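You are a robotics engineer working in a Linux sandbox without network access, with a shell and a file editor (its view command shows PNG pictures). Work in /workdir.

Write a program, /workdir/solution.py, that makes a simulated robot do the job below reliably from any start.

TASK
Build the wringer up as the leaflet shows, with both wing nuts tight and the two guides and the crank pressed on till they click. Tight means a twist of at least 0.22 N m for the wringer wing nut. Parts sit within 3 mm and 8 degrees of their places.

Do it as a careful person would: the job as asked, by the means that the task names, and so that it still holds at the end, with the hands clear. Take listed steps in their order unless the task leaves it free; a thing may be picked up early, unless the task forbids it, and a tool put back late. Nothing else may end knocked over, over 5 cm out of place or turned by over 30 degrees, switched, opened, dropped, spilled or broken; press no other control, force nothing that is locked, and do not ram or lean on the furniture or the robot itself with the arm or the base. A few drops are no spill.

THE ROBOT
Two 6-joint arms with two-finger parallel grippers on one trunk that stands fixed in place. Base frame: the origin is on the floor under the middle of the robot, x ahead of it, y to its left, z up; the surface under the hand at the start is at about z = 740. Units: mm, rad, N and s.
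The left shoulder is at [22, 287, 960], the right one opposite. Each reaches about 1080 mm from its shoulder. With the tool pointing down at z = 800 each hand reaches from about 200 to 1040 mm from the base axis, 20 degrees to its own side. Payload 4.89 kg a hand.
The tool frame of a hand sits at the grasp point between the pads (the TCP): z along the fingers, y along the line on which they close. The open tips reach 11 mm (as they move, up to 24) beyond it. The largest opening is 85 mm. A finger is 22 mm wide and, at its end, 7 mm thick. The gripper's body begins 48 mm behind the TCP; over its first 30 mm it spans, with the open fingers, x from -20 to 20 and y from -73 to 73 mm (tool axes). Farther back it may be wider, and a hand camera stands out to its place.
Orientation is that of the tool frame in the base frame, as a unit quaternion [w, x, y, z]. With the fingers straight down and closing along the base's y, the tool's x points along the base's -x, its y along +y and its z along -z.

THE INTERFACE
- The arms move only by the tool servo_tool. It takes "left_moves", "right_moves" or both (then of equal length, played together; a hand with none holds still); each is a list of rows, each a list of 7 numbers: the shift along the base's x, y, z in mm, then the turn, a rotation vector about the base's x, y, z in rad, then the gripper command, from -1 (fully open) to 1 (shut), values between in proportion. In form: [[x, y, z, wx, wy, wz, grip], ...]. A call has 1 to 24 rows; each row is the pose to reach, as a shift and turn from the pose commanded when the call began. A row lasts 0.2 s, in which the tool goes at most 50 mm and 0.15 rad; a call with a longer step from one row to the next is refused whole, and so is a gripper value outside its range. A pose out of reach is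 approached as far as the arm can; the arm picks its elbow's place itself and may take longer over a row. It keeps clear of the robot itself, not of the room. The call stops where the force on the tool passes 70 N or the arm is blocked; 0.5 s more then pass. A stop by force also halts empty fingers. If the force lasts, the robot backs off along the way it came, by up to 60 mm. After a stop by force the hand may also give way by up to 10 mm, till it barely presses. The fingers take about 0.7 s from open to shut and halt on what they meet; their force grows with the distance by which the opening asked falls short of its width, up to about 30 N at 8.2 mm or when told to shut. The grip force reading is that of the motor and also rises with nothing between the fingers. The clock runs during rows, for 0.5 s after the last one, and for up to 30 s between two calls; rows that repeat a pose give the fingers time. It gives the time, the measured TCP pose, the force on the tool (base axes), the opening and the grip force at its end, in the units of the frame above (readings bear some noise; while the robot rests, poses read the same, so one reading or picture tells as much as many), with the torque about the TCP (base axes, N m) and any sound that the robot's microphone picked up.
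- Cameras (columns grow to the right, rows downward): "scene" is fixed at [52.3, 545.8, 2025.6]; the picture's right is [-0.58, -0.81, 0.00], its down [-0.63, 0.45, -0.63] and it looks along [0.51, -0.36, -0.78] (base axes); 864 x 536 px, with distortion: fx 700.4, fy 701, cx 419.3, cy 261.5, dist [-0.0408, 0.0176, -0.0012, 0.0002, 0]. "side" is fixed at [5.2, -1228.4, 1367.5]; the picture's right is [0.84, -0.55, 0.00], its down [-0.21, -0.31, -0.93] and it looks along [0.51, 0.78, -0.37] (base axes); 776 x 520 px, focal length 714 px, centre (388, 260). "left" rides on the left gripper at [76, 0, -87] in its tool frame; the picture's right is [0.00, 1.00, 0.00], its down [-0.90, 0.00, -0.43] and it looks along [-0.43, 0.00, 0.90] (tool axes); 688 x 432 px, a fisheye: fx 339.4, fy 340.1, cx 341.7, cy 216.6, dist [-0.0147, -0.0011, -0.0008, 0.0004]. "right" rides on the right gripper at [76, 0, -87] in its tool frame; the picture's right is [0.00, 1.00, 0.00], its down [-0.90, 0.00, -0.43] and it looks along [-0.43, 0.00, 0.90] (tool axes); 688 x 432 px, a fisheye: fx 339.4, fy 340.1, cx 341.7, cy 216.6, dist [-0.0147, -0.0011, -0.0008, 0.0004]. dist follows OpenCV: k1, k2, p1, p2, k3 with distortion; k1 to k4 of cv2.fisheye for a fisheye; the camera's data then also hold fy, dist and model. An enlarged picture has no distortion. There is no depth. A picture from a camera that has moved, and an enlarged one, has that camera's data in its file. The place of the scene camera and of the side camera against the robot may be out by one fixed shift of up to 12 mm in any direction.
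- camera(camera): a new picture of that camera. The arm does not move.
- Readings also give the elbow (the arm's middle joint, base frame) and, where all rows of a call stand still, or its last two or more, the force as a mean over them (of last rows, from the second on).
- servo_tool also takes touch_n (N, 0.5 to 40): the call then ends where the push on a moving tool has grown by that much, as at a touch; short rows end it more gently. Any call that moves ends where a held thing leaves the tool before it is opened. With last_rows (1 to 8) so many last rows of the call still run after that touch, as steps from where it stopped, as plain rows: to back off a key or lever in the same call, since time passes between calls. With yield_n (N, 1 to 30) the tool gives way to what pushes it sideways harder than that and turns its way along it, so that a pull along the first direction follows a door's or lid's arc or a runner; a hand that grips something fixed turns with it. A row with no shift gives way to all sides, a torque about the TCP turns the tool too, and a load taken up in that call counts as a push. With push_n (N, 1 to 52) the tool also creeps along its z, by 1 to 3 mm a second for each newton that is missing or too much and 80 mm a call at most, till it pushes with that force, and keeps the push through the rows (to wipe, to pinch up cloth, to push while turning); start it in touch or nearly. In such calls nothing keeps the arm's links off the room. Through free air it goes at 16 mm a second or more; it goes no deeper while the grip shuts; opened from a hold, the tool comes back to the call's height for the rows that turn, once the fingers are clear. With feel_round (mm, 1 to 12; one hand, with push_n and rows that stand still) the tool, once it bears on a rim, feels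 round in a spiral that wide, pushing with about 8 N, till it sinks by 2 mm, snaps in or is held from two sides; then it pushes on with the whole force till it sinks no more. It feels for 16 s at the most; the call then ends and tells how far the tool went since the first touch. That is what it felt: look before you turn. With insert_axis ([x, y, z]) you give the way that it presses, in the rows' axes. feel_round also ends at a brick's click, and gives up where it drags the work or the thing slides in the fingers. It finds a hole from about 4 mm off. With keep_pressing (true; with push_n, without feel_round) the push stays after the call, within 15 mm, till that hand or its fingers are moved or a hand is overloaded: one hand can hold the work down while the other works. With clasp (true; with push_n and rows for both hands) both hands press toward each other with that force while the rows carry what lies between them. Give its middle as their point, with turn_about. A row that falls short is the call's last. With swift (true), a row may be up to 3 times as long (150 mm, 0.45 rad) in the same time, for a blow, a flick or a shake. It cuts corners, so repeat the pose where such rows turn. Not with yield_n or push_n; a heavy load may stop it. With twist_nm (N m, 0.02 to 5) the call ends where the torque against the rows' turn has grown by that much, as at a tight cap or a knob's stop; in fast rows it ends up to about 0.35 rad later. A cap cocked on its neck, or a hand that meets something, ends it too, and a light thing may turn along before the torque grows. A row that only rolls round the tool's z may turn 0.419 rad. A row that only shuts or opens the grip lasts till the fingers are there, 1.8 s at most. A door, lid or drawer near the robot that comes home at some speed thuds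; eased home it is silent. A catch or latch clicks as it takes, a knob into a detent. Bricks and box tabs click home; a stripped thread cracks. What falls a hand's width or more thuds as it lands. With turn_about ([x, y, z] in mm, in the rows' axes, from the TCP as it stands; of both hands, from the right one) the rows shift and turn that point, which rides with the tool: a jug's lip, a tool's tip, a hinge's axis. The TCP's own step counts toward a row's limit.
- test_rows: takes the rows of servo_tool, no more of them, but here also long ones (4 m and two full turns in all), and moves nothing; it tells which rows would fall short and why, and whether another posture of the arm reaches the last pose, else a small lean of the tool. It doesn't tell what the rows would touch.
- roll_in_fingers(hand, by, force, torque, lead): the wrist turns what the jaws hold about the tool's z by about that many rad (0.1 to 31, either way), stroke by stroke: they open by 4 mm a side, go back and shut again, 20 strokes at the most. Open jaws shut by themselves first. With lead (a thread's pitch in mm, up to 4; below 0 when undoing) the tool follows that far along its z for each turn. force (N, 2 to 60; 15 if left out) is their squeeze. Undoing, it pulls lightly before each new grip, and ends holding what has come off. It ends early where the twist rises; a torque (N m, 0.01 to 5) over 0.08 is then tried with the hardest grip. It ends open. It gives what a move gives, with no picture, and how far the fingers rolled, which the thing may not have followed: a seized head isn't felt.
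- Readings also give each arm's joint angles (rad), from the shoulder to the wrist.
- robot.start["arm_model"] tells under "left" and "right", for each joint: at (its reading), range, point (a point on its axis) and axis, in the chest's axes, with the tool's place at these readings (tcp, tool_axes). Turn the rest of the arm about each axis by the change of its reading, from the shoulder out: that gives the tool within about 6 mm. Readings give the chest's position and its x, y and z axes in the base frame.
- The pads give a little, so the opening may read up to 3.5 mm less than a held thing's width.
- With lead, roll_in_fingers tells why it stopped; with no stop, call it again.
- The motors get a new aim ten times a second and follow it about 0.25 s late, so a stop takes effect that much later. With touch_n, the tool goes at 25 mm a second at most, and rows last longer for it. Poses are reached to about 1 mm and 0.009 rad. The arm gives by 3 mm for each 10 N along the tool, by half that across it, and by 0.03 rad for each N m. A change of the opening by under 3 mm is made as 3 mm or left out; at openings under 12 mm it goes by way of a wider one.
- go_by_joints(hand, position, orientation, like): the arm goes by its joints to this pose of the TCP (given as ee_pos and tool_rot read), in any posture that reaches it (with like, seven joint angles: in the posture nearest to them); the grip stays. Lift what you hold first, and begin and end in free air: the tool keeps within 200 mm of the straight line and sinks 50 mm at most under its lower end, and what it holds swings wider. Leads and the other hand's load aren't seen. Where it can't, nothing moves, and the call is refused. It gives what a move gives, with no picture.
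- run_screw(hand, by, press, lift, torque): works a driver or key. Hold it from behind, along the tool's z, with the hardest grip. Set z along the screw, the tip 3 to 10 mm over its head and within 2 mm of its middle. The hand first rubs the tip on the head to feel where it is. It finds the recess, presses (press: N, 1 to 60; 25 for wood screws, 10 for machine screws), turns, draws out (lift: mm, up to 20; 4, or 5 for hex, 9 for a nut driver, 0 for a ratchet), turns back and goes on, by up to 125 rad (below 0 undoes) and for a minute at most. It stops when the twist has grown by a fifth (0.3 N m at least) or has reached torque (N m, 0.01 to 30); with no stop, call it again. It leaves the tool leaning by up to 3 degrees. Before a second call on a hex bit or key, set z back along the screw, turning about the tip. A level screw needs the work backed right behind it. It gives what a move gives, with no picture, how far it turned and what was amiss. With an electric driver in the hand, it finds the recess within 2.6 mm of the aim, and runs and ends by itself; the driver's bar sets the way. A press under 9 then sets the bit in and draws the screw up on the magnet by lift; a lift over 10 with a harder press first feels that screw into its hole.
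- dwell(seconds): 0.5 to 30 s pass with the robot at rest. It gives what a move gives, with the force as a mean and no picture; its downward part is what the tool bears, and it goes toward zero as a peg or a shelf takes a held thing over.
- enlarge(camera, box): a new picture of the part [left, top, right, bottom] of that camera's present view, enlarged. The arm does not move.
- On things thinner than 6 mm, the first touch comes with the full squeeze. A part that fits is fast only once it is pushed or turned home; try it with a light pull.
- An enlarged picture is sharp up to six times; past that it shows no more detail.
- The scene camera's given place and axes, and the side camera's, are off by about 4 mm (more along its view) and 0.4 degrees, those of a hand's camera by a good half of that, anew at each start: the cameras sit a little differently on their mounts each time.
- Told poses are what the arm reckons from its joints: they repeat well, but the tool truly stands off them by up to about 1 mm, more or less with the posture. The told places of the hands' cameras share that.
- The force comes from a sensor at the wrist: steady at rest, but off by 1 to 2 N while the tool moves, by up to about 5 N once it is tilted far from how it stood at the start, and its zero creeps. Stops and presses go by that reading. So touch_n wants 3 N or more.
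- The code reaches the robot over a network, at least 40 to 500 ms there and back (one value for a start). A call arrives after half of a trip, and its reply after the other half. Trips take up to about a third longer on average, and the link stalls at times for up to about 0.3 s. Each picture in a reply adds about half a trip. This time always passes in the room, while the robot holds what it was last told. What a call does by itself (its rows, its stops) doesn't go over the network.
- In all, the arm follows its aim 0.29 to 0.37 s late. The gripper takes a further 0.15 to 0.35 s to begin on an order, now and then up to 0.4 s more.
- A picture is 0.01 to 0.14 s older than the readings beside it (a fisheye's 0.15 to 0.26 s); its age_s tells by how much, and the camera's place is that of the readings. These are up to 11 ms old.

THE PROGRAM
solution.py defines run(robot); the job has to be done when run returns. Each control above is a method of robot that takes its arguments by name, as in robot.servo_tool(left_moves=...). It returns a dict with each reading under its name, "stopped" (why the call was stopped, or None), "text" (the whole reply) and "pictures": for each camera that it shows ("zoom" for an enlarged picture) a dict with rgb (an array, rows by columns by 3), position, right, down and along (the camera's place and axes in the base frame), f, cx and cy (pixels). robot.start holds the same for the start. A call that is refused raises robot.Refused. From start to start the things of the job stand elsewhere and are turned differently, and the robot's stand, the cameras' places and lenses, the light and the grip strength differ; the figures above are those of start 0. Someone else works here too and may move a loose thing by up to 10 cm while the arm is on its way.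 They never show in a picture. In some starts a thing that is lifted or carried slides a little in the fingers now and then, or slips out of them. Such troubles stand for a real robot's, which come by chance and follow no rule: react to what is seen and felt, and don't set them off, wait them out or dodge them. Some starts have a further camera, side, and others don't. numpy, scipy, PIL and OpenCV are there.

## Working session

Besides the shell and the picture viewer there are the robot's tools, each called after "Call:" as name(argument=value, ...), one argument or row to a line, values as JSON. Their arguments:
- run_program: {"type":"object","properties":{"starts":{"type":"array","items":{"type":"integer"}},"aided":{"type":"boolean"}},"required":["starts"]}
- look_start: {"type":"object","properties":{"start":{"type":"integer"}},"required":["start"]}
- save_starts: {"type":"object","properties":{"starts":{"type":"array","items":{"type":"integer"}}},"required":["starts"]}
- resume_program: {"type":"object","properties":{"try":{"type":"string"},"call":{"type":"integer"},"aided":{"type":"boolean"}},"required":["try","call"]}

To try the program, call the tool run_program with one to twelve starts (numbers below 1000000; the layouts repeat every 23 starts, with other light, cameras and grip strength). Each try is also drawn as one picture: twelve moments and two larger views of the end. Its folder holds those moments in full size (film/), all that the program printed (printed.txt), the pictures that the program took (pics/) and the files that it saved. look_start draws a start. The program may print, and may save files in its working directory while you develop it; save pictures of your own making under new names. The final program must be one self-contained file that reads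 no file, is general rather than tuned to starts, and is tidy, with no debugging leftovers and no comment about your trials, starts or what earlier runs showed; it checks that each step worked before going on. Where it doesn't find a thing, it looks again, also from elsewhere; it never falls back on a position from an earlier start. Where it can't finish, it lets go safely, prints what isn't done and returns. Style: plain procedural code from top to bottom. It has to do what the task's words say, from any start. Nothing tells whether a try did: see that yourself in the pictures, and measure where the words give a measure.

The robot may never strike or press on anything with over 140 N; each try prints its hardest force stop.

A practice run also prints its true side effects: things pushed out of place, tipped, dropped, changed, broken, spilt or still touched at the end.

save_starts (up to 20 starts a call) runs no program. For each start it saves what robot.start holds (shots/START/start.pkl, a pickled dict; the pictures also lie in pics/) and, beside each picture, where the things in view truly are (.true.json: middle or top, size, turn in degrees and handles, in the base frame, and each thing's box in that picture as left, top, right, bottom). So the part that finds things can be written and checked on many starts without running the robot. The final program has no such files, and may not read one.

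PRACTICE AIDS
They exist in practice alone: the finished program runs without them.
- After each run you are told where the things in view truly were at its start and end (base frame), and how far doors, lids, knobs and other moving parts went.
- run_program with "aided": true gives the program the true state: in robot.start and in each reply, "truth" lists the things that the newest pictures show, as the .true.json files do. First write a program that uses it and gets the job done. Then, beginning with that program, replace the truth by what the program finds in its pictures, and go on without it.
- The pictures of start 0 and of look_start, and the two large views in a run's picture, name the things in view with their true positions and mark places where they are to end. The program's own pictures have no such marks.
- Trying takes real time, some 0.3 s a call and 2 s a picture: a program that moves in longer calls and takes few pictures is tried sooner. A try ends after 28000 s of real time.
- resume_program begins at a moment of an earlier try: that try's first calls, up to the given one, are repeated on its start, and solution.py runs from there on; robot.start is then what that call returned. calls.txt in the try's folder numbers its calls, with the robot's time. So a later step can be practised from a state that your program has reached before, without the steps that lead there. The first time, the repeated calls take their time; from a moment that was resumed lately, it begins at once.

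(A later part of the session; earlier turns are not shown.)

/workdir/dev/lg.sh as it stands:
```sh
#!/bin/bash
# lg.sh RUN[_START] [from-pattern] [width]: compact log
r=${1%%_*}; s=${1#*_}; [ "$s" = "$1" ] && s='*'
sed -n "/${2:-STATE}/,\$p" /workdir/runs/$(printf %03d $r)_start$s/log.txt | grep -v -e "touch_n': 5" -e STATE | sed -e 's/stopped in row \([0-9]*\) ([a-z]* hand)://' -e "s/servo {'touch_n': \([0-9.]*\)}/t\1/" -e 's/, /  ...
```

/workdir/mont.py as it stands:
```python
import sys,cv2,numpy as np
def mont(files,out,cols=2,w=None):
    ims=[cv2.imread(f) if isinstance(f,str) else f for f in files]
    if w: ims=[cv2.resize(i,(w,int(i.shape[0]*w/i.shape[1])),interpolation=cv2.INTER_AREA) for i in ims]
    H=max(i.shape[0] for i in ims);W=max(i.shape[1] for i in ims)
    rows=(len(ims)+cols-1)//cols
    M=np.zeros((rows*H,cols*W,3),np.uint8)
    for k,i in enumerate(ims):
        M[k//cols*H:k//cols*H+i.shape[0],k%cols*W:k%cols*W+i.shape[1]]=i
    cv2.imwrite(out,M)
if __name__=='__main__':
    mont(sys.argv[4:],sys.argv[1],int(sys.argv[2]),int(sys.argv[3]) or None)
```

Call:
run_program(
  starts=[52,18],
  aided=true,
)

```text
start 52: the program ran to its end; ended at 559 s after 302 calls; force stops 0; side effects: none; picture: runs/021_start52/film.png
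truly, at the start (base frame, mm): drip trough middle [680.0, -243.0, 752.0], turned 77.0 degrees; forked axle block middle [777.0, -521.0, 768.0], turned -89.0 degrees; forked axle block middle [968.0, -372.0, 768.0], turned 151.0 degrees; cream driven roller middle [658.0, 166.0, 766.0], turned 180.0 degrees; red top roller middle [732.0, 180.0, 766.0], turned 0.0 degrees; pale pressure block middle [775.0, -677.0, 760.0], turned -87.0 degrees; pale pressure block middle [637.0, -436.0, 760.0], turned -150.0 degrees; steel coil spring middle [965.0, -441.0, 756.0], turned -156.0 degrees; steel coil spring middle [650.0, -377.0, 756.0], turned -159.0 degrees; green top yoke middle [836.0, 155.0, 746.0], turned -93.0 degrees; beech feed board middle [939.0, 178.0, 746.0], turned 104.0 degrees; wringer wing nut middle [700.0, -619.0, 748.0], turned -132.0 degrees; wringer wing nut middle [864.0, -563.0, 748.0], turned 25.0 degrees; black cloth guide middle [698.0, -421.0, 751.0], turned -29.0 degrees; black cloth guide middle [935.0, -497.0, 751.0], turned -149.0 degrees; wringer crank middle [858.0, -402.0, 753.0], turned 16.0 degrees
truly, at the end (base frame, mm): drip trough middle [680.0, -243.0, 752.0], turned 77.0 degrees; forked axle block middle [850.0, -30.0, 850.0], turned -90.0 degrees; forked axle block middle [850.0, -269.0, 850.0], turned 90.0 degrees; cream driven roller middle [850.0, -162.0, 835.0], turned -180.0 degrees; red top roller middle [732.0, 180.0, 766.0], turned 0.0 degrees; pale pressure block middle [775.0, -677.0, 760.0], turned -87.0 degrees; pale pressure block middle [637.0, -436.0, 760.0], turned -150.0 degrees; steel coil spring middle [965.0, -441.0, 756.0], turned -156.0 degrees; steel coil spring middle [650.0, -377.0, 756.0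], turned -159.0 degrees; green top yoke middle [836.0, 155.0, 746.0], turned -93.0 degrees; beech feed board middle [794.0, -151.0, 844.0], turned 90.0 degrees; wringer wing nut middle [700.0, -619.0, 748.0], turned -132.0 degrees; wringer wing nut middle [864.0, -563.0, 748.0], turned 25.0 degrees; black cloth guide middle [698.0, -421.0, 751.0], turned -29.0 degrees; black cloth guide middle [794.0, -65.0, 867.0], turned 99.0 degrees; wringer crank middle [848.0, -333.0, 796.0], turned 102.0 degrees
298 stopped in row 6 (right hand): the held thing left the tool; the commanded pose is now the measured one
298 FAILED 15 crank
301 [('dev_run', 1467), ('after', 1511), ('f', 1386), ('call', 68), ('_answer', 54)] Refused('-9 is not a number from 0 to 520')
301 real 599

start 18: the program ran to its end; ended at 501 s after 228 calls; force stops 0; side effects: none; picture: runs/021_start18/film.png
truly, at the start (base frame, mm): drip trough middle [681.0, -46.0, 752.0], turned -70.0 degrees; forked axle block middle [718.0, -183.0, 768.0], turned 123.0 degrees; forked axle block middle [654.0, -483.0, 768.0], turned -74.0 degrees; cream driven roller middle [658.0, 366.0, 766.0], turned 180.0 degrees; red top roller middle [732.0, 380.0, 766.0], turned 0.0 degrees; pale pressure block middle [685.0, 171.0, 760.0], turned -84.0 degrees; pale pressure block middle [871.0, -150.0, 760.0], turned 114.0 degrees; steel coil spring middle [675.0, -406.0, 756.0], turned -16.0 degrees; steel coil spring middle [997.0, -285.0, 756.0], turned 171.0 degrees; green top yoke middle [815.0, 341.0, 746.0], turned -94.0 degrees; beech feed board middle [955.0, 417.0, 746.0], turned 124.0 degrees; wringer wing nut middle [739.0, -327.0, 748.0], turned 24.0 degrees; wringer wing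 nut middle [713.0, -246.0, 748.0], turned -159.0 degrees; black cloth guide middle [800.0, -287.0, 751.0], turned 132.0 degrees; black cloth guide middle [800.0, -372.0, 751.0], turned 56.0 degrees; wringer crank middle [978.0, -190.0, 753.0], turned -21.0 degrees
truly, at the end (base frame, mm): drip trough middle [681.0, -46.0, 752.0], turned -70.0 degrees; forked axle block middle [850.0, 169.0, 850.0], turned 90.0 degrees; forked axle block middle [850.0, -69.0, 850.0], turned -90.0 degrees; cream driven roller middle [851.0, 37.0, 835.0], turned -180.0 degrees; red top roller middle [732.0, 380.0, 766.0], turned 0.0 degrees; pale pressure block middle [685.0, 171.0, 760.0], turned -84.0 degrees; pale pressure block middle [871.0, -150.0, 760.0], turned 114.0 degrees; steel coil spring middle [675.0, -406.0, 756.0], turned -16.0 degrees; steel coil spring middle [997.0, -285.0, 756.0], turned 171.0 degrees; green top yoke middle [815.0, 341.0, 746.0], turned -94.0 degrees; beech feed board middle [794.0, 51.0, 844.0], turned 90.0 degrees; wringer wing nut middle [739.0, -327.0, 748.0], turned 24.0 degrees; wringer wing nut middle [713.0, -246.0, 748.0], turned -159.0 degrees; black cloth guide middle [794.0, 135.0, 867.0], turned -45.0 degrees; black cloth guide middle [800.0, -372.0, 751.0], turned 56.0 degrees; wringer crank middle [978.0, -190.0, 753.0], turned -21.0 degrees
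224 FAILED 15 crank
227 [('dev_run', 1467), ('after', 1511), ('f', 1386), ('call', 68), ('_answer', 54)] Refused('-22 is not a number from 0 to 520')
227 real 470
```

```bash
cd /workdir; dev/lg.sh 21_52 "= 13" 170| grep -v -e " t3" -e " frame" -e " t4" -e " t10" | tail -n +11; dev/lg.sh 21_18 "= 13" 170| grep -e forces -e heard -e " t6"; grep STATE runs/021*/log.txt | cut -d/ -f2- | awk '{printf "%s:%s ",$4,$6}'; cd runs/021_start52; ls v02[3-9]*|tr '\n' ' '
```

```text
199 measure guide 0.73 [1. 0.99] [0.99 0.4 0. -0.01 -0.02 0.34] true [1.6 1.1 -0.3]
201 measure guide 0.74 [1. 0.92] [0.26 0.72 0. -0.01 -0.03 0.57] true [2. 1.8 -0.3]
204 take 0.49 [-0.29 0.18 -0.47 0.09 0.01 0.16] w 22.0 true [2. 1.7 -0.3]
208 load guide 0.68 [1. 0.98] [0. 0. 0. 0. 0. 0.] w 22.0 F [4.5 -0.6 -1.1] true [-0.2 -1.5 -1.6]
211 let go guide [-181.27 105.9 18.75] tilt [0.1 -0.1]
213 measure guide 0.45 [1. 0.97] [4.35 3.74 0. -0. 0. 0.] true [0.3 -2.3 0.4]
213 PICK guide [674. -41. 756.] right 0.4 [[20.0 -3.0 -7.0] [20.0 -1.0 -2.0]]
216 measure guide 0.71 [1. 0.91] [1.07 2.33 0. 0. 0. -0.] true [1.4 0.1 0.4]
218 measure guide 0.73 [1. 0.98] [0.11 0.12 0. -0. -0. 0.] true [1.5 0.2 0.4]
221 take 0.72 [-0.54 0.77 0.03 0.13 0. -0.05] w 22.0 true [2.2 0.6 -0.6]
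224 load guide 0.77 [1. 0.95] [0. 0. 0. 0. 0. 0.] w 22.0 F [0.5 1.1 0.5] true [2.1 0.4 0.4]
227 t6 [789.9 -66.6 883.8] F [0.6 0.9 2.9] M [-0.13 0.14 -0.04] w 22.0 TOUCH
228 let go guide [-55.69 85.28 111.4] tilt [-0.2 0.]
240 servo {} [796.9 -63.4 909.6] F [-0.8 -0.1 16.6] M [-0.09 0.15 0.01] w 0.0 heard: snap
242 forces 5 6 8 11 13 16 17 True
244 TRUE [('guide' [794.0 -65.0 867.0] 99.0 0)]
244 ===== 15 crank
244 PICK crank [856. -402. 754.] right 7.3 [[-16.0 21.0 -55.0] [57.0 -28.0 1.0] [0.0 20.0 90.0] [-21.0 51.0 -63.0]]
249 measure crank 0.85 [1. 0.98] [3.54 0.32 0. -0. 0. -0.92] true [1.3 0. 0.8]
251 measure crank 0.74 [1. 0.92] [0.12 -0.06 0. 0. 0. 0.15] true [1.5 0.1 0.8]
254 take 0.82 [-0.27 0.12 0.29 1.28 -0.03 -0.33] w 23.6 true [1.3 -0.1 0.8]
259 load crank 0.64 [1. 0.96] [0. 0. 0. 0. 0. 0.] w 23.6 F [1.7 0. 1.6] true [0.1 0.2 -1.]
262 let go crank [-173.39 62.63 3.37] tilt [-2.7 15.6]
264 measure crank 0.63 [0.83 0.97] [0.69 0.84 0. 0. 0. -2.06] true [1.2 1.1 -0.4]
264 PICK crank [672. -44. 773.] right 1.2 [[1.0 20.0 87.0] [-21.0 51.0 -63.0]]
268 measure crank 0.46 [1. 0.95] [-0.11 -0.49 0. 0. 0. 0.86] true [0.5 0.5 -0.4]
270 measure crank 0.76 [1. 0.9] [0.13 -0.16 0. 0. 0. 0.] true [0.6 0.3 -0.4]
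273 take 0.72 [-0.3 0.27 -0.05 0.14 -0. 0.03] w 24.0 true [0.4 0.9 -0.4]
279 load crank 0.81 [0.81 0.92] [0. 0. 0. 0. 0. 0.] w 24.0 F [-1.3 0. 0.1] true [1.3 -0.6 -1.7]
282 touch at 4.4
283 TRUE [('crank' [851.0 -335.0 802.0] 13.0 90)]
289 TRUE [('crank' [851.0 -335.0 802.0] -1.0 90)]
291 let go crank [0.69 -146.5 94.21] tilt [-0.1 -57.3]
293 TRUE [('crank' [851.0 -331.0 792.0] 90.0 107)]
294 dwell {'seconds': 20} [850.6 -351.8 844.2] F [-0.9 0.2 0.8] M [-0.1 -0.02 -0.09] w 30.4 
295 TRUE [('crank' [851.0 -331.0 792.0] 90.0 107)]
298 servo {} [851.4 -354.8 836.8] F [-2.3 -2.1 -1.2] M [0.0 -0.09 -0.25] w 0.0 the held thing left the tool; the commanded pose is now the measured one
298 PRINT the held thing left the tool; the commanded pose is now the measured one
298 PRINT FAILED 15 crank
301 PRINT [('dev_run' 1467) ('after' 1511) ('f' 1386) ('call' 68) ('_answer' 54)] Refused('-9 is not a number from 0 to 520')
301 PRINT real 599
204 t6 [788.5 132.3 883.6] F [1.6 -0.2 1.4] M [0.03 0.16 0.03] w 21.2 TOUCH
220 servo {} [795.7 135.5 908.8] F [-0.4 -1.4 21.4] M [-0.02 0.25 0.05] w 0.0 heard: snap
222 forces 4 6 7 10 12 15 16 20 21 21 True
1:83 2:105 3:126 12:148 13:167 15:224 99:224 1:93 2:112 3:132 12:152 13:174 15:244 99:298 v0244_s.jpg v0249_m.jpg v0251_m.jpg v0254_t.jpg v0259_l.jpg v0264_m.jpg v0268_m.jpg v0270_m.jpg v0273_t.jpg v0279_l.jpg v0280_f.jpg v0283_s.jpg v0289_s.jpg v0293_s.jpg v0295_s.jpg 
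```

```bash
cd /workdir/runs/021_start52; python3 - <<'E'
import cv2
cv2.imwrite('/workdir/pics/a1.png',cv2.resize(cv2.rotate(cv2.imread('../003_start0/pics/010_zoom.png'),cv2.ROTATE_180)[200:440,280:688],None,fx=2,fy=2,interpolation=cv2.INTER_CUBIC))
E
python3 ../../mont.py ../../pics/m1.png 3 520 v0283_s.jpg v0289_s.jpg v0293_s.jpg v0300_s.jpg ../../pics/a1.png v0279_l.jpg 2>/dev/null || python3 ../../mont.py ../../pics/m1.png 3 520 v0283_s.jpg v0289_s.jpg v0293_s.jpg v0273_t.jpg ../../pics/a1.png v0279_l.jpg
```

```text
(no output)
```

```bash
cd /workdir; ls; ls dev dev/src; wc -l dev/src/*
```

```text
dev
mont.py
pics
runs
shots
solution.py
start0
dev:
c1.py
c2.py
c3.py
c4.py
c5.py
cal.pkl
cal2.pkl
col.pkl
d2.py
dims.py
e1.py
e2.py
e3.py
e4.py
e5.py
e6.py
e7.py
e8.py
e9.py
ed.py
f1.py
f2.py
f3.py
f4.py
fitdims.py
geo.py
harness.py
k1.py
lay.py
lg.sh
lib0.py
mk.py
mk.sh
p1.py
p2.py
p3.py
p4.py
p5.py
src
t1.py
t2.py
t3.py
t4.py
t5.py
t6.py
t7.py
t8.py
tl.py
tri.py

dev/src:
01_head.py
02_shapes.py
03_reach.py
04_vision.py
05_moves.py
06_survey.py
07_plan.py
08_handle.py
09_fit.py
10_run.py
   72 dev/src/01_head.py
  170 dev/src/02_shapes.py
  114 dev/src/03_reach.py
  303 dev/src/04_vision.py
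   92 dev/src/05_moves.py
  153 dev/src/06_survey.py
  193 dev/src/07_plan.py
  117 dev/src/08_handle.py
  122 dev/src/09_fit.py
   38 dev/src/10_run.py
 1374 total
```

View /workdir/pics/m1.png

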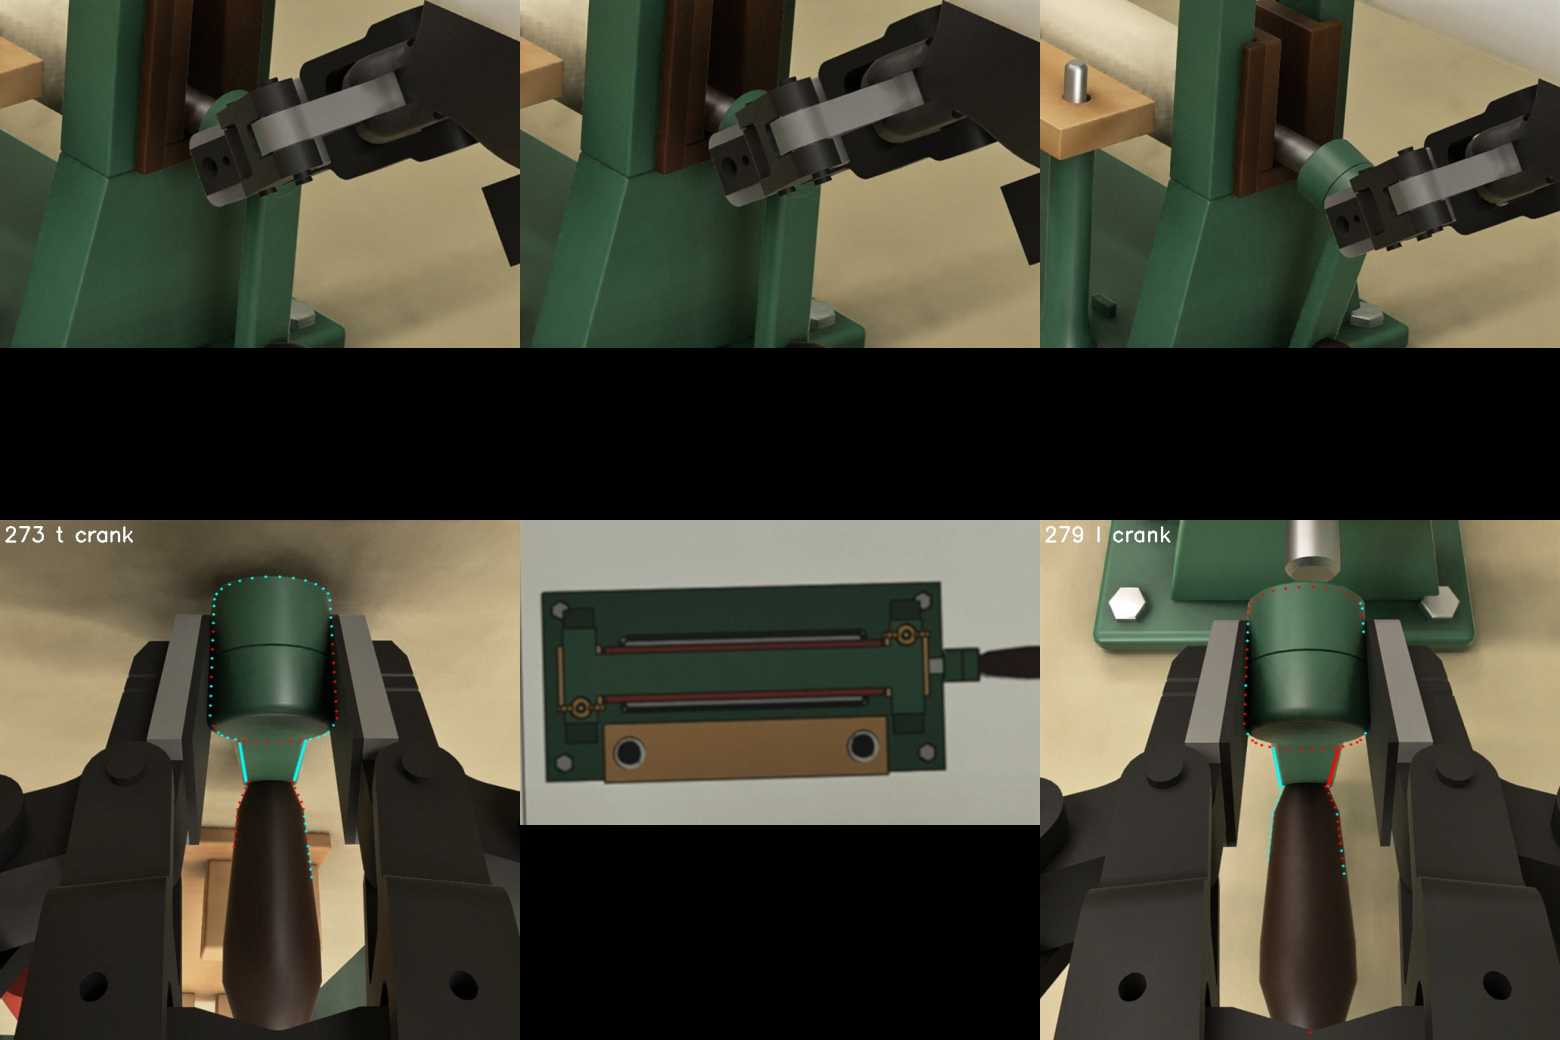

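```bash
cd /workdir/dev; cat src/01_head.py src/02_shapes.py src/03_reach.py
```

```text
"""Builds the hand wringer in the order of its leaflet.

The hand cameras find every part by matching its shape to the pictures. A part is picked up,
put down and taken anew until it lies well in a hand that reaches its place, and is then
fitted by sight and by touch. Lengths are in mm; a pose is a 4 x 4 matrix.
"""
import re
from functools import lru_cache
from itertools import product
from types import SimpleNamespace as Record

import cv2
import numpy as np
from numpy.linalg import inv, norm
from scipy.spatial import ConvexHull
from scipy.spatial.transform import Rotation


# ---------------------------------------------------------------- poses

def pose(axes, origin=(0, 0, 0)):
    T = np.eye(4)
    T[:3, :3], T[:3, 3] = axes, origin
    return T


def shift(x=0, y=0, z=0):
    return pose(np.eye(3), (x, y, z))


def turn(axis, degrees):
    i, j = {"x": (1, 2), "y": (2, 0), "z": (0, 1)}[axis]
    T = np.eye(4)
    T[i, i] = T[j, j] = np.cos(np.radians(degrees))
    T[j, i] = np.sin(np.radians(degrees))
    T[i, j] = -T[j, i]
    return T


def motion(v):
    """The pose for a shift v[:3] and a rotation vector v[3:]."""
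    return pose(cv2.Rodrigues(np.array(v[3:6], float))[0], v[:3])


def nudged(T, v):
    """T shifted, and turned about its own origin, along the outer axes."""
    return pose(motion(v)[:3, :3] @ T[:3, :3], T[:3, 3] + v[:3])


def between(A, B):
    """The nudge that takes A to B."""
    return np.r_[B[:3, 3] - A[:3, 3], Rotation.from_matrix(B[:3, :3] @ A[:3, :3].T).as_rotvec()]


def remoteness(A, B):
    """How far two poses are apart, for points some 100 mm from their origins."""
    return norm(between(A, B) * (1, 1, 1, 100, 100, 100))


def apply(T, points):
    return np.asarray(points, float) @ T[:3, :3].T + T[:3, 3]


def across(v, axis):
    """The part of a vector that lies across the axis."""
    return v - axis * (v @ axis)


def unit(v):
    return v / (norm(v, axis=-1, keepdims=True) + 1e-12)


# ---------------------------------------------------------------- shapes

TABLE, GREEN, WOOD, BROWN, BLACK, BRASS, STEEL, RED, CREAM, TIMBER, SHINY = range(11)
SIDES = (1, -1)

# The frame's axes: origin on the table between the uprights, x away from the feed board,
# y along the rollers and away from the crank.
BASE_TOP, SLOT_FLOOR, POST_TOP, STUD_TOP = 12, 81, 203.5, 225.5
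UPRIGHT_Y, STUD_X = 119, 23
PIN_X, PIN_Y, PIN_FOOT, PIN_TOP = -56, 85, 98.7, 123
AXLE_Z, AXLE_END = 95, 160


def box(x0, x1, y0, y1, z0, z1, bevel=0):
    lo, hi = np.minimum([x0, y0, z0], [x1, y1, z1]), np.maximum([x0, y0, z0], [x1, y1, z1])
    signs = np.array(list(product(SIDES, repeat=3)))
    return np.vstack([(lo + hi) / 2 + signs * ((hi - lo) / 2 - bevel * (1 - e)) for e in np.eye(3)])


def lathe(profile, x=0, y=0):
    """A round body along z, from pairs of radius and height."""
    a = np.arange(28) * 2 * np.pi / 28
    return np.vstack([np.c_[x + r * np.cos(a), y + r * np.sin(a), z + 0 * a] for r, z in profile])


def shape(*bodies):
    """A shape of convex bodies (colour, corners), with points strewn along their edges."""
    corners = np.vstack([points for _, points in bodies])
    lo, hi = corners.min(0), corners.max(0)
    spacing = np.clip(norm(hi - lo) / 70, 1, 3)
    planes, hulls, rows = [], [], []
    for k, (colour, points) in enumerate(bodies):
        hull = ConvexHull(points)
        planes.append(np.unique(hull.equations.round(5), axis=0))
        hulls.append(points[hull.vertices])
        for i, neighbours in enumerate(hull.neighbors):
            for j in neighbours[neighbours > i]:
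                n1, n2 = hull.equations[[i, j], :3]
                if n1 @ n2 < 0.99999 and colour != SHINY:
                    a, b = points[np.intersect1d(hull.simplices[i], hull.simplices[j])]
                    count = max(1, int(norm(b - a) / spacing))
                    rows += [np.r_[a + (b - a) * (m + 0.5) / count, unit(b - a), n1, n2, colour, k]
                             for m in range(count)]
    rows = np.array(rows)
    for k, p in enumerate(planes):
        rows = rows[(rows[:, 13] == k) | ((rows[:, :3] @ p[:, :3].T + p[:, 3]).max(1) > 0.05)]
    grid = lo + (hi - lo) * np.array(list(product(np.linspace(0.05, 0.95, 10), repeat=3)))
    within = np.array([(grid @ p[:, :3].T + p[:, 3]).max(1) < -0.5 for p in planes])
    sparse = rows[np.unique(rows[:, :3] // (3 * spacing), axis=0, return_index=True)[1], :3]
    return Record(planes=planes, hulls=hulls, colours=[colour for colour, _ in bodies],
                  bounds=[(hull.min(0), hull.max(0)) for hull in hulls], balls=np.c_[sparse, np.zeros(len(sparse))],
                  corners=np.vstack(hulls), middle=(lo + hi) / 2, radius=norm(hi - lo) / 2,
                  points=rows[:, :3], along=rows[:, 3:6], face1=rows[:, 6:9], face2=rows[:, 9:12],
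                  colour=rows[:, 12].astype(int), inner=[grid[mask] for mask in within])


def frame_shape():
    bodies = [(GREEN, box(-74.8, 59.4, -144.5, 144.5, 0, BASE_TOP, 2.55))]
    for s in SIDES:
        y0, y1 = s * UPRIGHT_Y - 10.9, s * UPRIGHT_Y + 10.9
        foot = np.vstack([box(-47.7, 47.7, y0, y1, 11, 11), box(-31, 31, y0, y1, SLOT_FLOOR, SLOT_FLOOR)])
        bodies += [(GREEN, box(k * 15.15, k * 30.85, y0, y1, SLOT_FLOOR - 1, POST_TOP, 0.5)) for k in SIDES]
        bodies += [
            (GREEN, foot),
            (GREEN, lathe([(8, BASE_TOP), (8, PIN_FOOT)], PIN_X, s * PIN_Y)),
            (STEEL, lathe([(4, PIN_FOOT), (4, PIN_TOP - 1), (3, PIN_TOP)], PIN_X, s * PIN_Y)),
            (STEEL, lathe([(3, POST_TOP), (3, STUD_TOP - 1), (2, STUD_TOP)], -s * STUD_X, s * UPRIGHT_Y))]
    return shape(*bodies)


def flanges(colour, height):
    return [(colour, box(k * 11.8, k * 15.68, s * 14.2, s * 21.33, 0, height)) for k in SIDES for s in SIDES]


def roller_shape(colour, end):
    return shape((colour, lathe([(19, -102), (20, -101), (20, 101), (19, 102)])),
                 (STEEL, lathe([(5, -133), (6, -132), (6, -102)])),
                 (STEEL, lathe([(6, 102), (6, end - 1), (5, end)])))


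def wing(side):
    outline = [(7, 2.5), (11.6, 3.6), (16.8, 10.4), (16.8, 15.4), (13.8, 18.8), (10.6, 17.8), (6.5, 9.7)]
    return BRASS, np.array([[side * x, y, z] for x, z in outline for y in (-1.6, 1.6)])


def trough_corners():
    outline = [(89.8, 22.2), (89.1, 24.7), (87.3, 26.5), (84.8, 27.2)]
    return np.array([[k * x, s * y, z] for x, y in outline for k in SIDES for s in SIDES for z in (0, 23.8)])


SHAPES = {
    "frame": frame_shape(),
    "trough": shape((STEEL, trough_corners())),
    "axle block": shape((BROWN, box(-15.68, 15.68, -14.2, 14.2, 0, 7)), *flanges(BROWN, 57),
                        *[(BROWN, box(-15.68, 15.68, s * 7, s * 14.2, 7, 57)) for s in SIDES]),
    "cream roller": roller_shape(CREAM, AXLE_END),
    "red roller": roller_shape(RED, 133),
    "pressure block": shape((WOOD, box(-15.68, 15.68, -14.2, 14.2, 0, 29.4)), *flanges(WOOD, 29.4),
                            (SHINY, lathe([(5, 29.4), (5, 39), (3.5, 41.1)]))),
    "spring": shape((BLACK, lathe([(8.45, 0.6), (9.45, 1.8), (9.45, 30.5), (8.45, 31.7)]))),
    "yoke": shape((GREEN, box(-107.2, 107.2, -14.4, 14.4, 0, 12, 0.5)),
                  *[(GREEN, box(s * 107.2, s * 130.9, -33.9, 33.9, 0, 12, 0.5)) for s in SIDES]),
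    "wing nut": shape((BRASS, lathe([(7.8, 0), (7.3, 9.5)])), wing(1), wing(-1)),
    "feed board": shape((WOOD, box(-103, 103, -21, 21, 0, 12, 0.5))),
    "guide": shape((BLACK, lathe([(10.8, 0), (10.8, 13.1), (8.25, 20)])),
                   (BLACK, lathe([(8.25, 20), (8.05, 25)])),
                   (BLACK, lathe([(8.05, 25), (9.45, 30), (9.75, 31.8), (8.5, 32.8)]))),
    "crank": shape((GREEN, lathe([(11.85, 0), (11.85, 24), (10.4, 26)])),
                   (GREEN, box(0, 72.2, -6.85, 6.85, 17.45, 24.8)),
                   (BROWN, lathe([(5.5, 24.8), (8.8, 32), (12.2, 68.2), (8.4, 78.9), (6.4, 79.9)], 64.9))),
    "leaflet": shape((STEEL, apply(turn("y", 30), box(0, 3, -211, 211, 0, 301)))),
    "rack": shape((TIMBER, box(-61, 61, -139, 139, 0, 4)),
                  *[(TIMBER, box(x - 6.6, x + 6.6, s * 107, s * 122, 4, 36)) for x in (-50.4, -23.6, 23.6, 50.4) for s in SIDES]),
    "pad": shape((BLACK, np.array([[s * x, y, z] for s in SIDES for y in (0.05, 6.7) for x, z in
                                   [(11, -38), (11, -5.3), (10.65, -3.5), (9.6, -1.95), (8.1, -0.9), (6.25, -0.55)]]))),
    "finger": shape((BLACK, np.vstack([box(-7.5, 7.5, 7, 11.5, -30, -4), box(-9, 9, 7, 15, -50, -38)])),
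                    (BLACK, np.vstack([box(-20, 20, 1, 32, -55, -40), box(-20, 20, -12, 40, -75, -75)]))),
    "palm": shape((BLACK, box(-22, 22, -40, 40, -90, -62))),
}


def thing(kind, T):
    return Record(kind=kind, pose=T, fitted=False)


def middle(item):
    return apply(item.pose, SHAPES[item.kind].middle)


def tip(opening):
    """How far the finger tips reach beyond the TCP."""
    return np.sqrt(57.5 ** 2 - (opening / 2 - 5.7) ** 2) - 33


def finger_poses(opening):
    return [turn("z", a) @ shift(0, opening / 2, tip(opening)) for a in (0, 180)]


def rests(kind, *ways):
    """The ways in which a thing lies on the table: (pose, yaws that look different, how unlikely)."""
    form, found = SHAPES[kind], []
    for T, span, doubt in ways:
        x, y, _ = apply(T, form.middle)
        T = shift(-x, -y, T[2, 3] - apply(T, form.corners)[:, 2].min()) @ T
        found.append((T, np.arange(-span / 2, span / 2, 4 if form.radius > 80 else 10), doubt))
    return found


UPRIGHT, ON_SIDE, HANDLE_UP = np.eye(4), turn("x", 90), turn("y", 16.1)
RESTS = {kind: rests(kind, *ways) for kind, ways in {
    "frame": [(UPRIGHT, 96, 0)],
    "leaflet": [(UPRIGHT, 96, 0)],
    "rack": [(UPRIGHT, 180, 0)],
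    "trough": [(UPRIGHT, 180, 0)],
    "axle block": [(UPRIGHT, 180, 0), (ON_SIDE, 360, 0.05), (turn("y", 90), 360, 0.05), (turn("x", 180), 180, 0.08)],
    "cream roller": [(ON_SIDE, 360, 0.01), (shift(z=6) @ ON_SIDE, 360, 0)],
    "red roller": [(ON_SIDE, 180, 0.01), (shift(z=6) @ ON_SIDE, 180, 0)],
    "pressure block": [(UPRIGHT, 180, 0), (ON_SIDE, 360, 0.05), (turn("y", 90), 360, 0.05)],
    "spring": [(UPRIGHT, 1, 0), (ON_SIDE, 180, 0.05)],
    "yoke": [(UPRIGHT, 180, 0)],
    "wing nut": [(UPRIGHT, 180, 0), (ON_SIDE, 360, 0), (turn("x", 121), 360, 0.05)],
    "feed board": [(UPRIGHT, 180, 0)],
    "guide": [(UPRIGHT, 1, 0), (turn("x", 93.5), 360, 0), (turn("x", 180), 1, 0.05)],
    "crank": [(turn("y", 1.7) @ turn("x", s * 85.7), 360, 0) for s in SIDES] + [(HANDLE_UP, 360, 0.01)],
}.items()}
ON_TABLE = (8, 8, 0.02, 0.0003, 0.0003, 0.2)

world = Record()


# ---------------------------------------------------------------- reach and room

DOWN = turn("y", 180)
UPPER_ARM, FOREARM, WRIST_ASIDE, WRIST_AHEAD, TOOL_LENGTH = 425, 392, 134, 100, 242
STRETCH, LINK_RADIUS = 813, 63
OVER_ALL = 262


def posture(arm, T):
    """Heading, the wrist's distance and height, and the tool's pitch, sway and roll, for one pose or many."""
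    x, y, z, p = np.moveaxis(T[..., :3, :], (-1, -2), (0, 1))
    wx, wy, wz = ((p - TOOL_LENGTH * z).T - arm.base).T
    heading = np.arctan2(wy, wx) + arm.side * np.arcsin(WRIST_ASIDE / np.hypot(wx, wy).clip(WRIST_ASIDE))
    c, s = np.cos(heading), np.sin(heading)
    pitch = np.arctan2(c * z[0] + s * z[1], -z[2])
    sway = np.arcsin((c * z[1] - s * z[0]).clip(-1, 1))
    roll = np.arctan2(s * x[0] - c * x[1], c * y[1] - s * y[0])
    out, up = c * wx + s * wy - WRIST_AHEAD * np.cos(pitch), wz - WRIST_AHEAD * np.sin(pitch)
    return np.stack([np.degrees(heading), out, up, *np.degrees([pitch, sway, roll])], axis=-1)


def tool_at(arm, q):
    heading, out, up, pitch, sway, roll = q
    return (shift(*arm.base) @ turn("z", heading) @ shift(out, -arm.side * WRIST_ASIDE, up) @ turn("y", -pitch)
            @ shift(WRIST_AHEAD) @ turn("x", sway) @ shift(z=-TOOL_LENGTH) @ turn("z", roll) @ DOWN)


def strain(arm, T):
    """How awkward tool poses are for the arm; infinite where it can't take them."""
    _, out, up, pitch, sway, roll = np.moveaxis(posture(arm, T), -1, 0)
    spare = STRETCH - np.hypot(out, up)
    possible = (spare > -0.01) & (out > 220) & (abs(pitch - 8) < 62) & (abs(sway) < 56) & (abs(roll) < 168)
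    cost = (1 - spare / 15).clip(0) + ((abs(roll) - 150) / 20).clip(0) + (sway / 90) ** 2 + (roll / 400) ** 2
    return np.where(possible, cost, np.inf)


def rod(a, b, radius):
    """A row of balls (x, y, z, radius) from a to b."""
    count = int(norm(np.subtract(b, a)) / max(0.8 * radius, 4)) + 2
    return np.c_[np.linspace(a, b, count), np.full(count, radius)]


@lru_cache(maxsize=None)
def hand_balls(opening):
    w, end = opening / 2, tip(opening)
    swing = np.radians(33) - np.arcsin((w - 5.7) / 57.5)
    inner, outer = (w + 7.5, end - 44.5), (w + 25.5, end - 51)
    knuckle = (30.6 + 31.7 * np.cos(swing), -83.6 + 31.7 * np.sin(swing))
    links = [((10.5,), (w + 0.5, end - 0.5), (w + 7, end - 0.5), 0.5),
             ((2.4, 7.3), (w + 3.75, end - 3.75), (w + 3.75, end - 36), 3.75),
             ((3,), (w + 5.5, end - 12), (w + 9, end - 36), 5),
             ((7.5,), inner, outer, 6.5), ((4.5, 13.5), inner, (13.2, -77.5), 6.5),
             ((7,), outer, knuckle, 7), ((6,), knuckle, (30.6, -83.6), 8),
             ((3, 8.5), (1, -50.5), (40, -50.5), 2.5), ((5,), (2, -58), (36, -58), 6),
             ((9,), (4, -73), (26, -77), 10), ((16,), (6, -94), (22, -94), 16)]
    quarter = np.vstack([rod((x, *a), (x, *b), radius) for xs, a, b, radius in links for x in xs])
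    return np.vstack([quarter * (i, j, 1, 1) for i in SIDES for j in SIDES] + [
        rod((0, 0, -118), (0, 0, -TOOL_LENGTH - 22), 42), rod((78, 0, -102), (78, 0, -112), 20),
        rod((40, 0, -120), (70, 0, -120), 15), rod((-42, 0, -99), (-42, 0, -116), 20)])


def placed_balls(T, balls):
    return np.c_[apply(T, balls[:, :3]), balls[:, 3]]


def arm_balls(arm, T, opening, load=None):
    """Balls that fill the forearm, the wrist, the hand and its load."""
    heading, out, up, pitch, _, _ = posture(arm, T)
    span = np.hypot(out, up)
    rise = np.arctan2(up, out) + np.arccos(min(1, (span ** 2 + UPPER_ARM ** 2 - FOREARM ** 2) / (2 * span * UPPER_ARM)))
    bend = np.array([out, -arm.side * WRIST_ASIDE, up])
    ahead = turn("y", -pitch)[:3, 0]
    links = np.vstack([rod((UPPER_ARM * np.cos(rise), 0, UPPER_ARM * np.sin(rise)), (out, -7 * arm.side, up), LINK_RADIUS),
                       rod((out, 10 * arm.side, up), bend, LINK_RADIUS),
                       rod(bend - 15 * ahead, bend + WRIST_AHEAD * ahead, LINK_RADIUS)])
    balls = [placed_balls(shift(*arm.base) @ turn("z", heading), links), placed_balls(T, hand_balls(round(opening)))]
    return np.vstack(balls + ([placed_balls(T @ load.grip, SHAPES[load.kind].balls)] if load else []))


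def gaps(balls, things, enough=30):
    """The room between each ball and the nearest of the things."""
    room = np.full(len(balls), float(enough))
    for item in things:
        form = SHAPES[item.kind]
        near = np.flatnonzero(norm(balls[:, :3] - middle(item), axis=1) - balls[:, 3] < form.radius + enough)
        if len(near):
            points = (balls[near, :3] - item.pose[:3, 3]) @ item.pose[:3, :3]
            for planes, (lo, hi) in zip(form.planes, form.bounds):
                apart = np.maximum(norm(points - points.clip(lo, hi), axis=1), (points @ planes[:, :3].T + planes[:, 3]).max(1))
                room[near] = np.minimum(room[near], apart - balls[near, 3])
    return room


def raised(arm, T, level, load=None):
    """T lifted till hand and load are that high over the table, and drawn in as far as reach and wall ask."""
    balls = arm_balls(arm, T, 20, load)
    q = posture(arm, T)
    q[2] += max(0, world.table_z + level - (balls[:, 2] - balls[:, 3]).min())
    q[1] -= max(0, (balls[:, 0] + balls[:, 3]).max() - world.table[1, 0])
    q[1] = min(q[1], np.sqrt(STRETCH ** 2 - q[2] ** 2))
    return tool_at(arm, q)


def way_up(arm, T, level, load=None):
    """Poses from T up to that level."""
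    q, top = posture(arm, T), posture(arm, raised(arm, T, level, load))
    way = [np.r_[q[0], min(q[1], np.sqrt(STRETCH ** 2 - up ** 2)), up, q[3:]] for up in np.arange(q[2] + 20, top[2] - 5, 20)]
    return [T] + [tool_at(arm, step) for step in way + [top]]


def room_along(arm, way, opening, things, load=None):
    return gaps(np.vstack([arm_balls(arm, T, opening, load) for T in way]), things).min()
```

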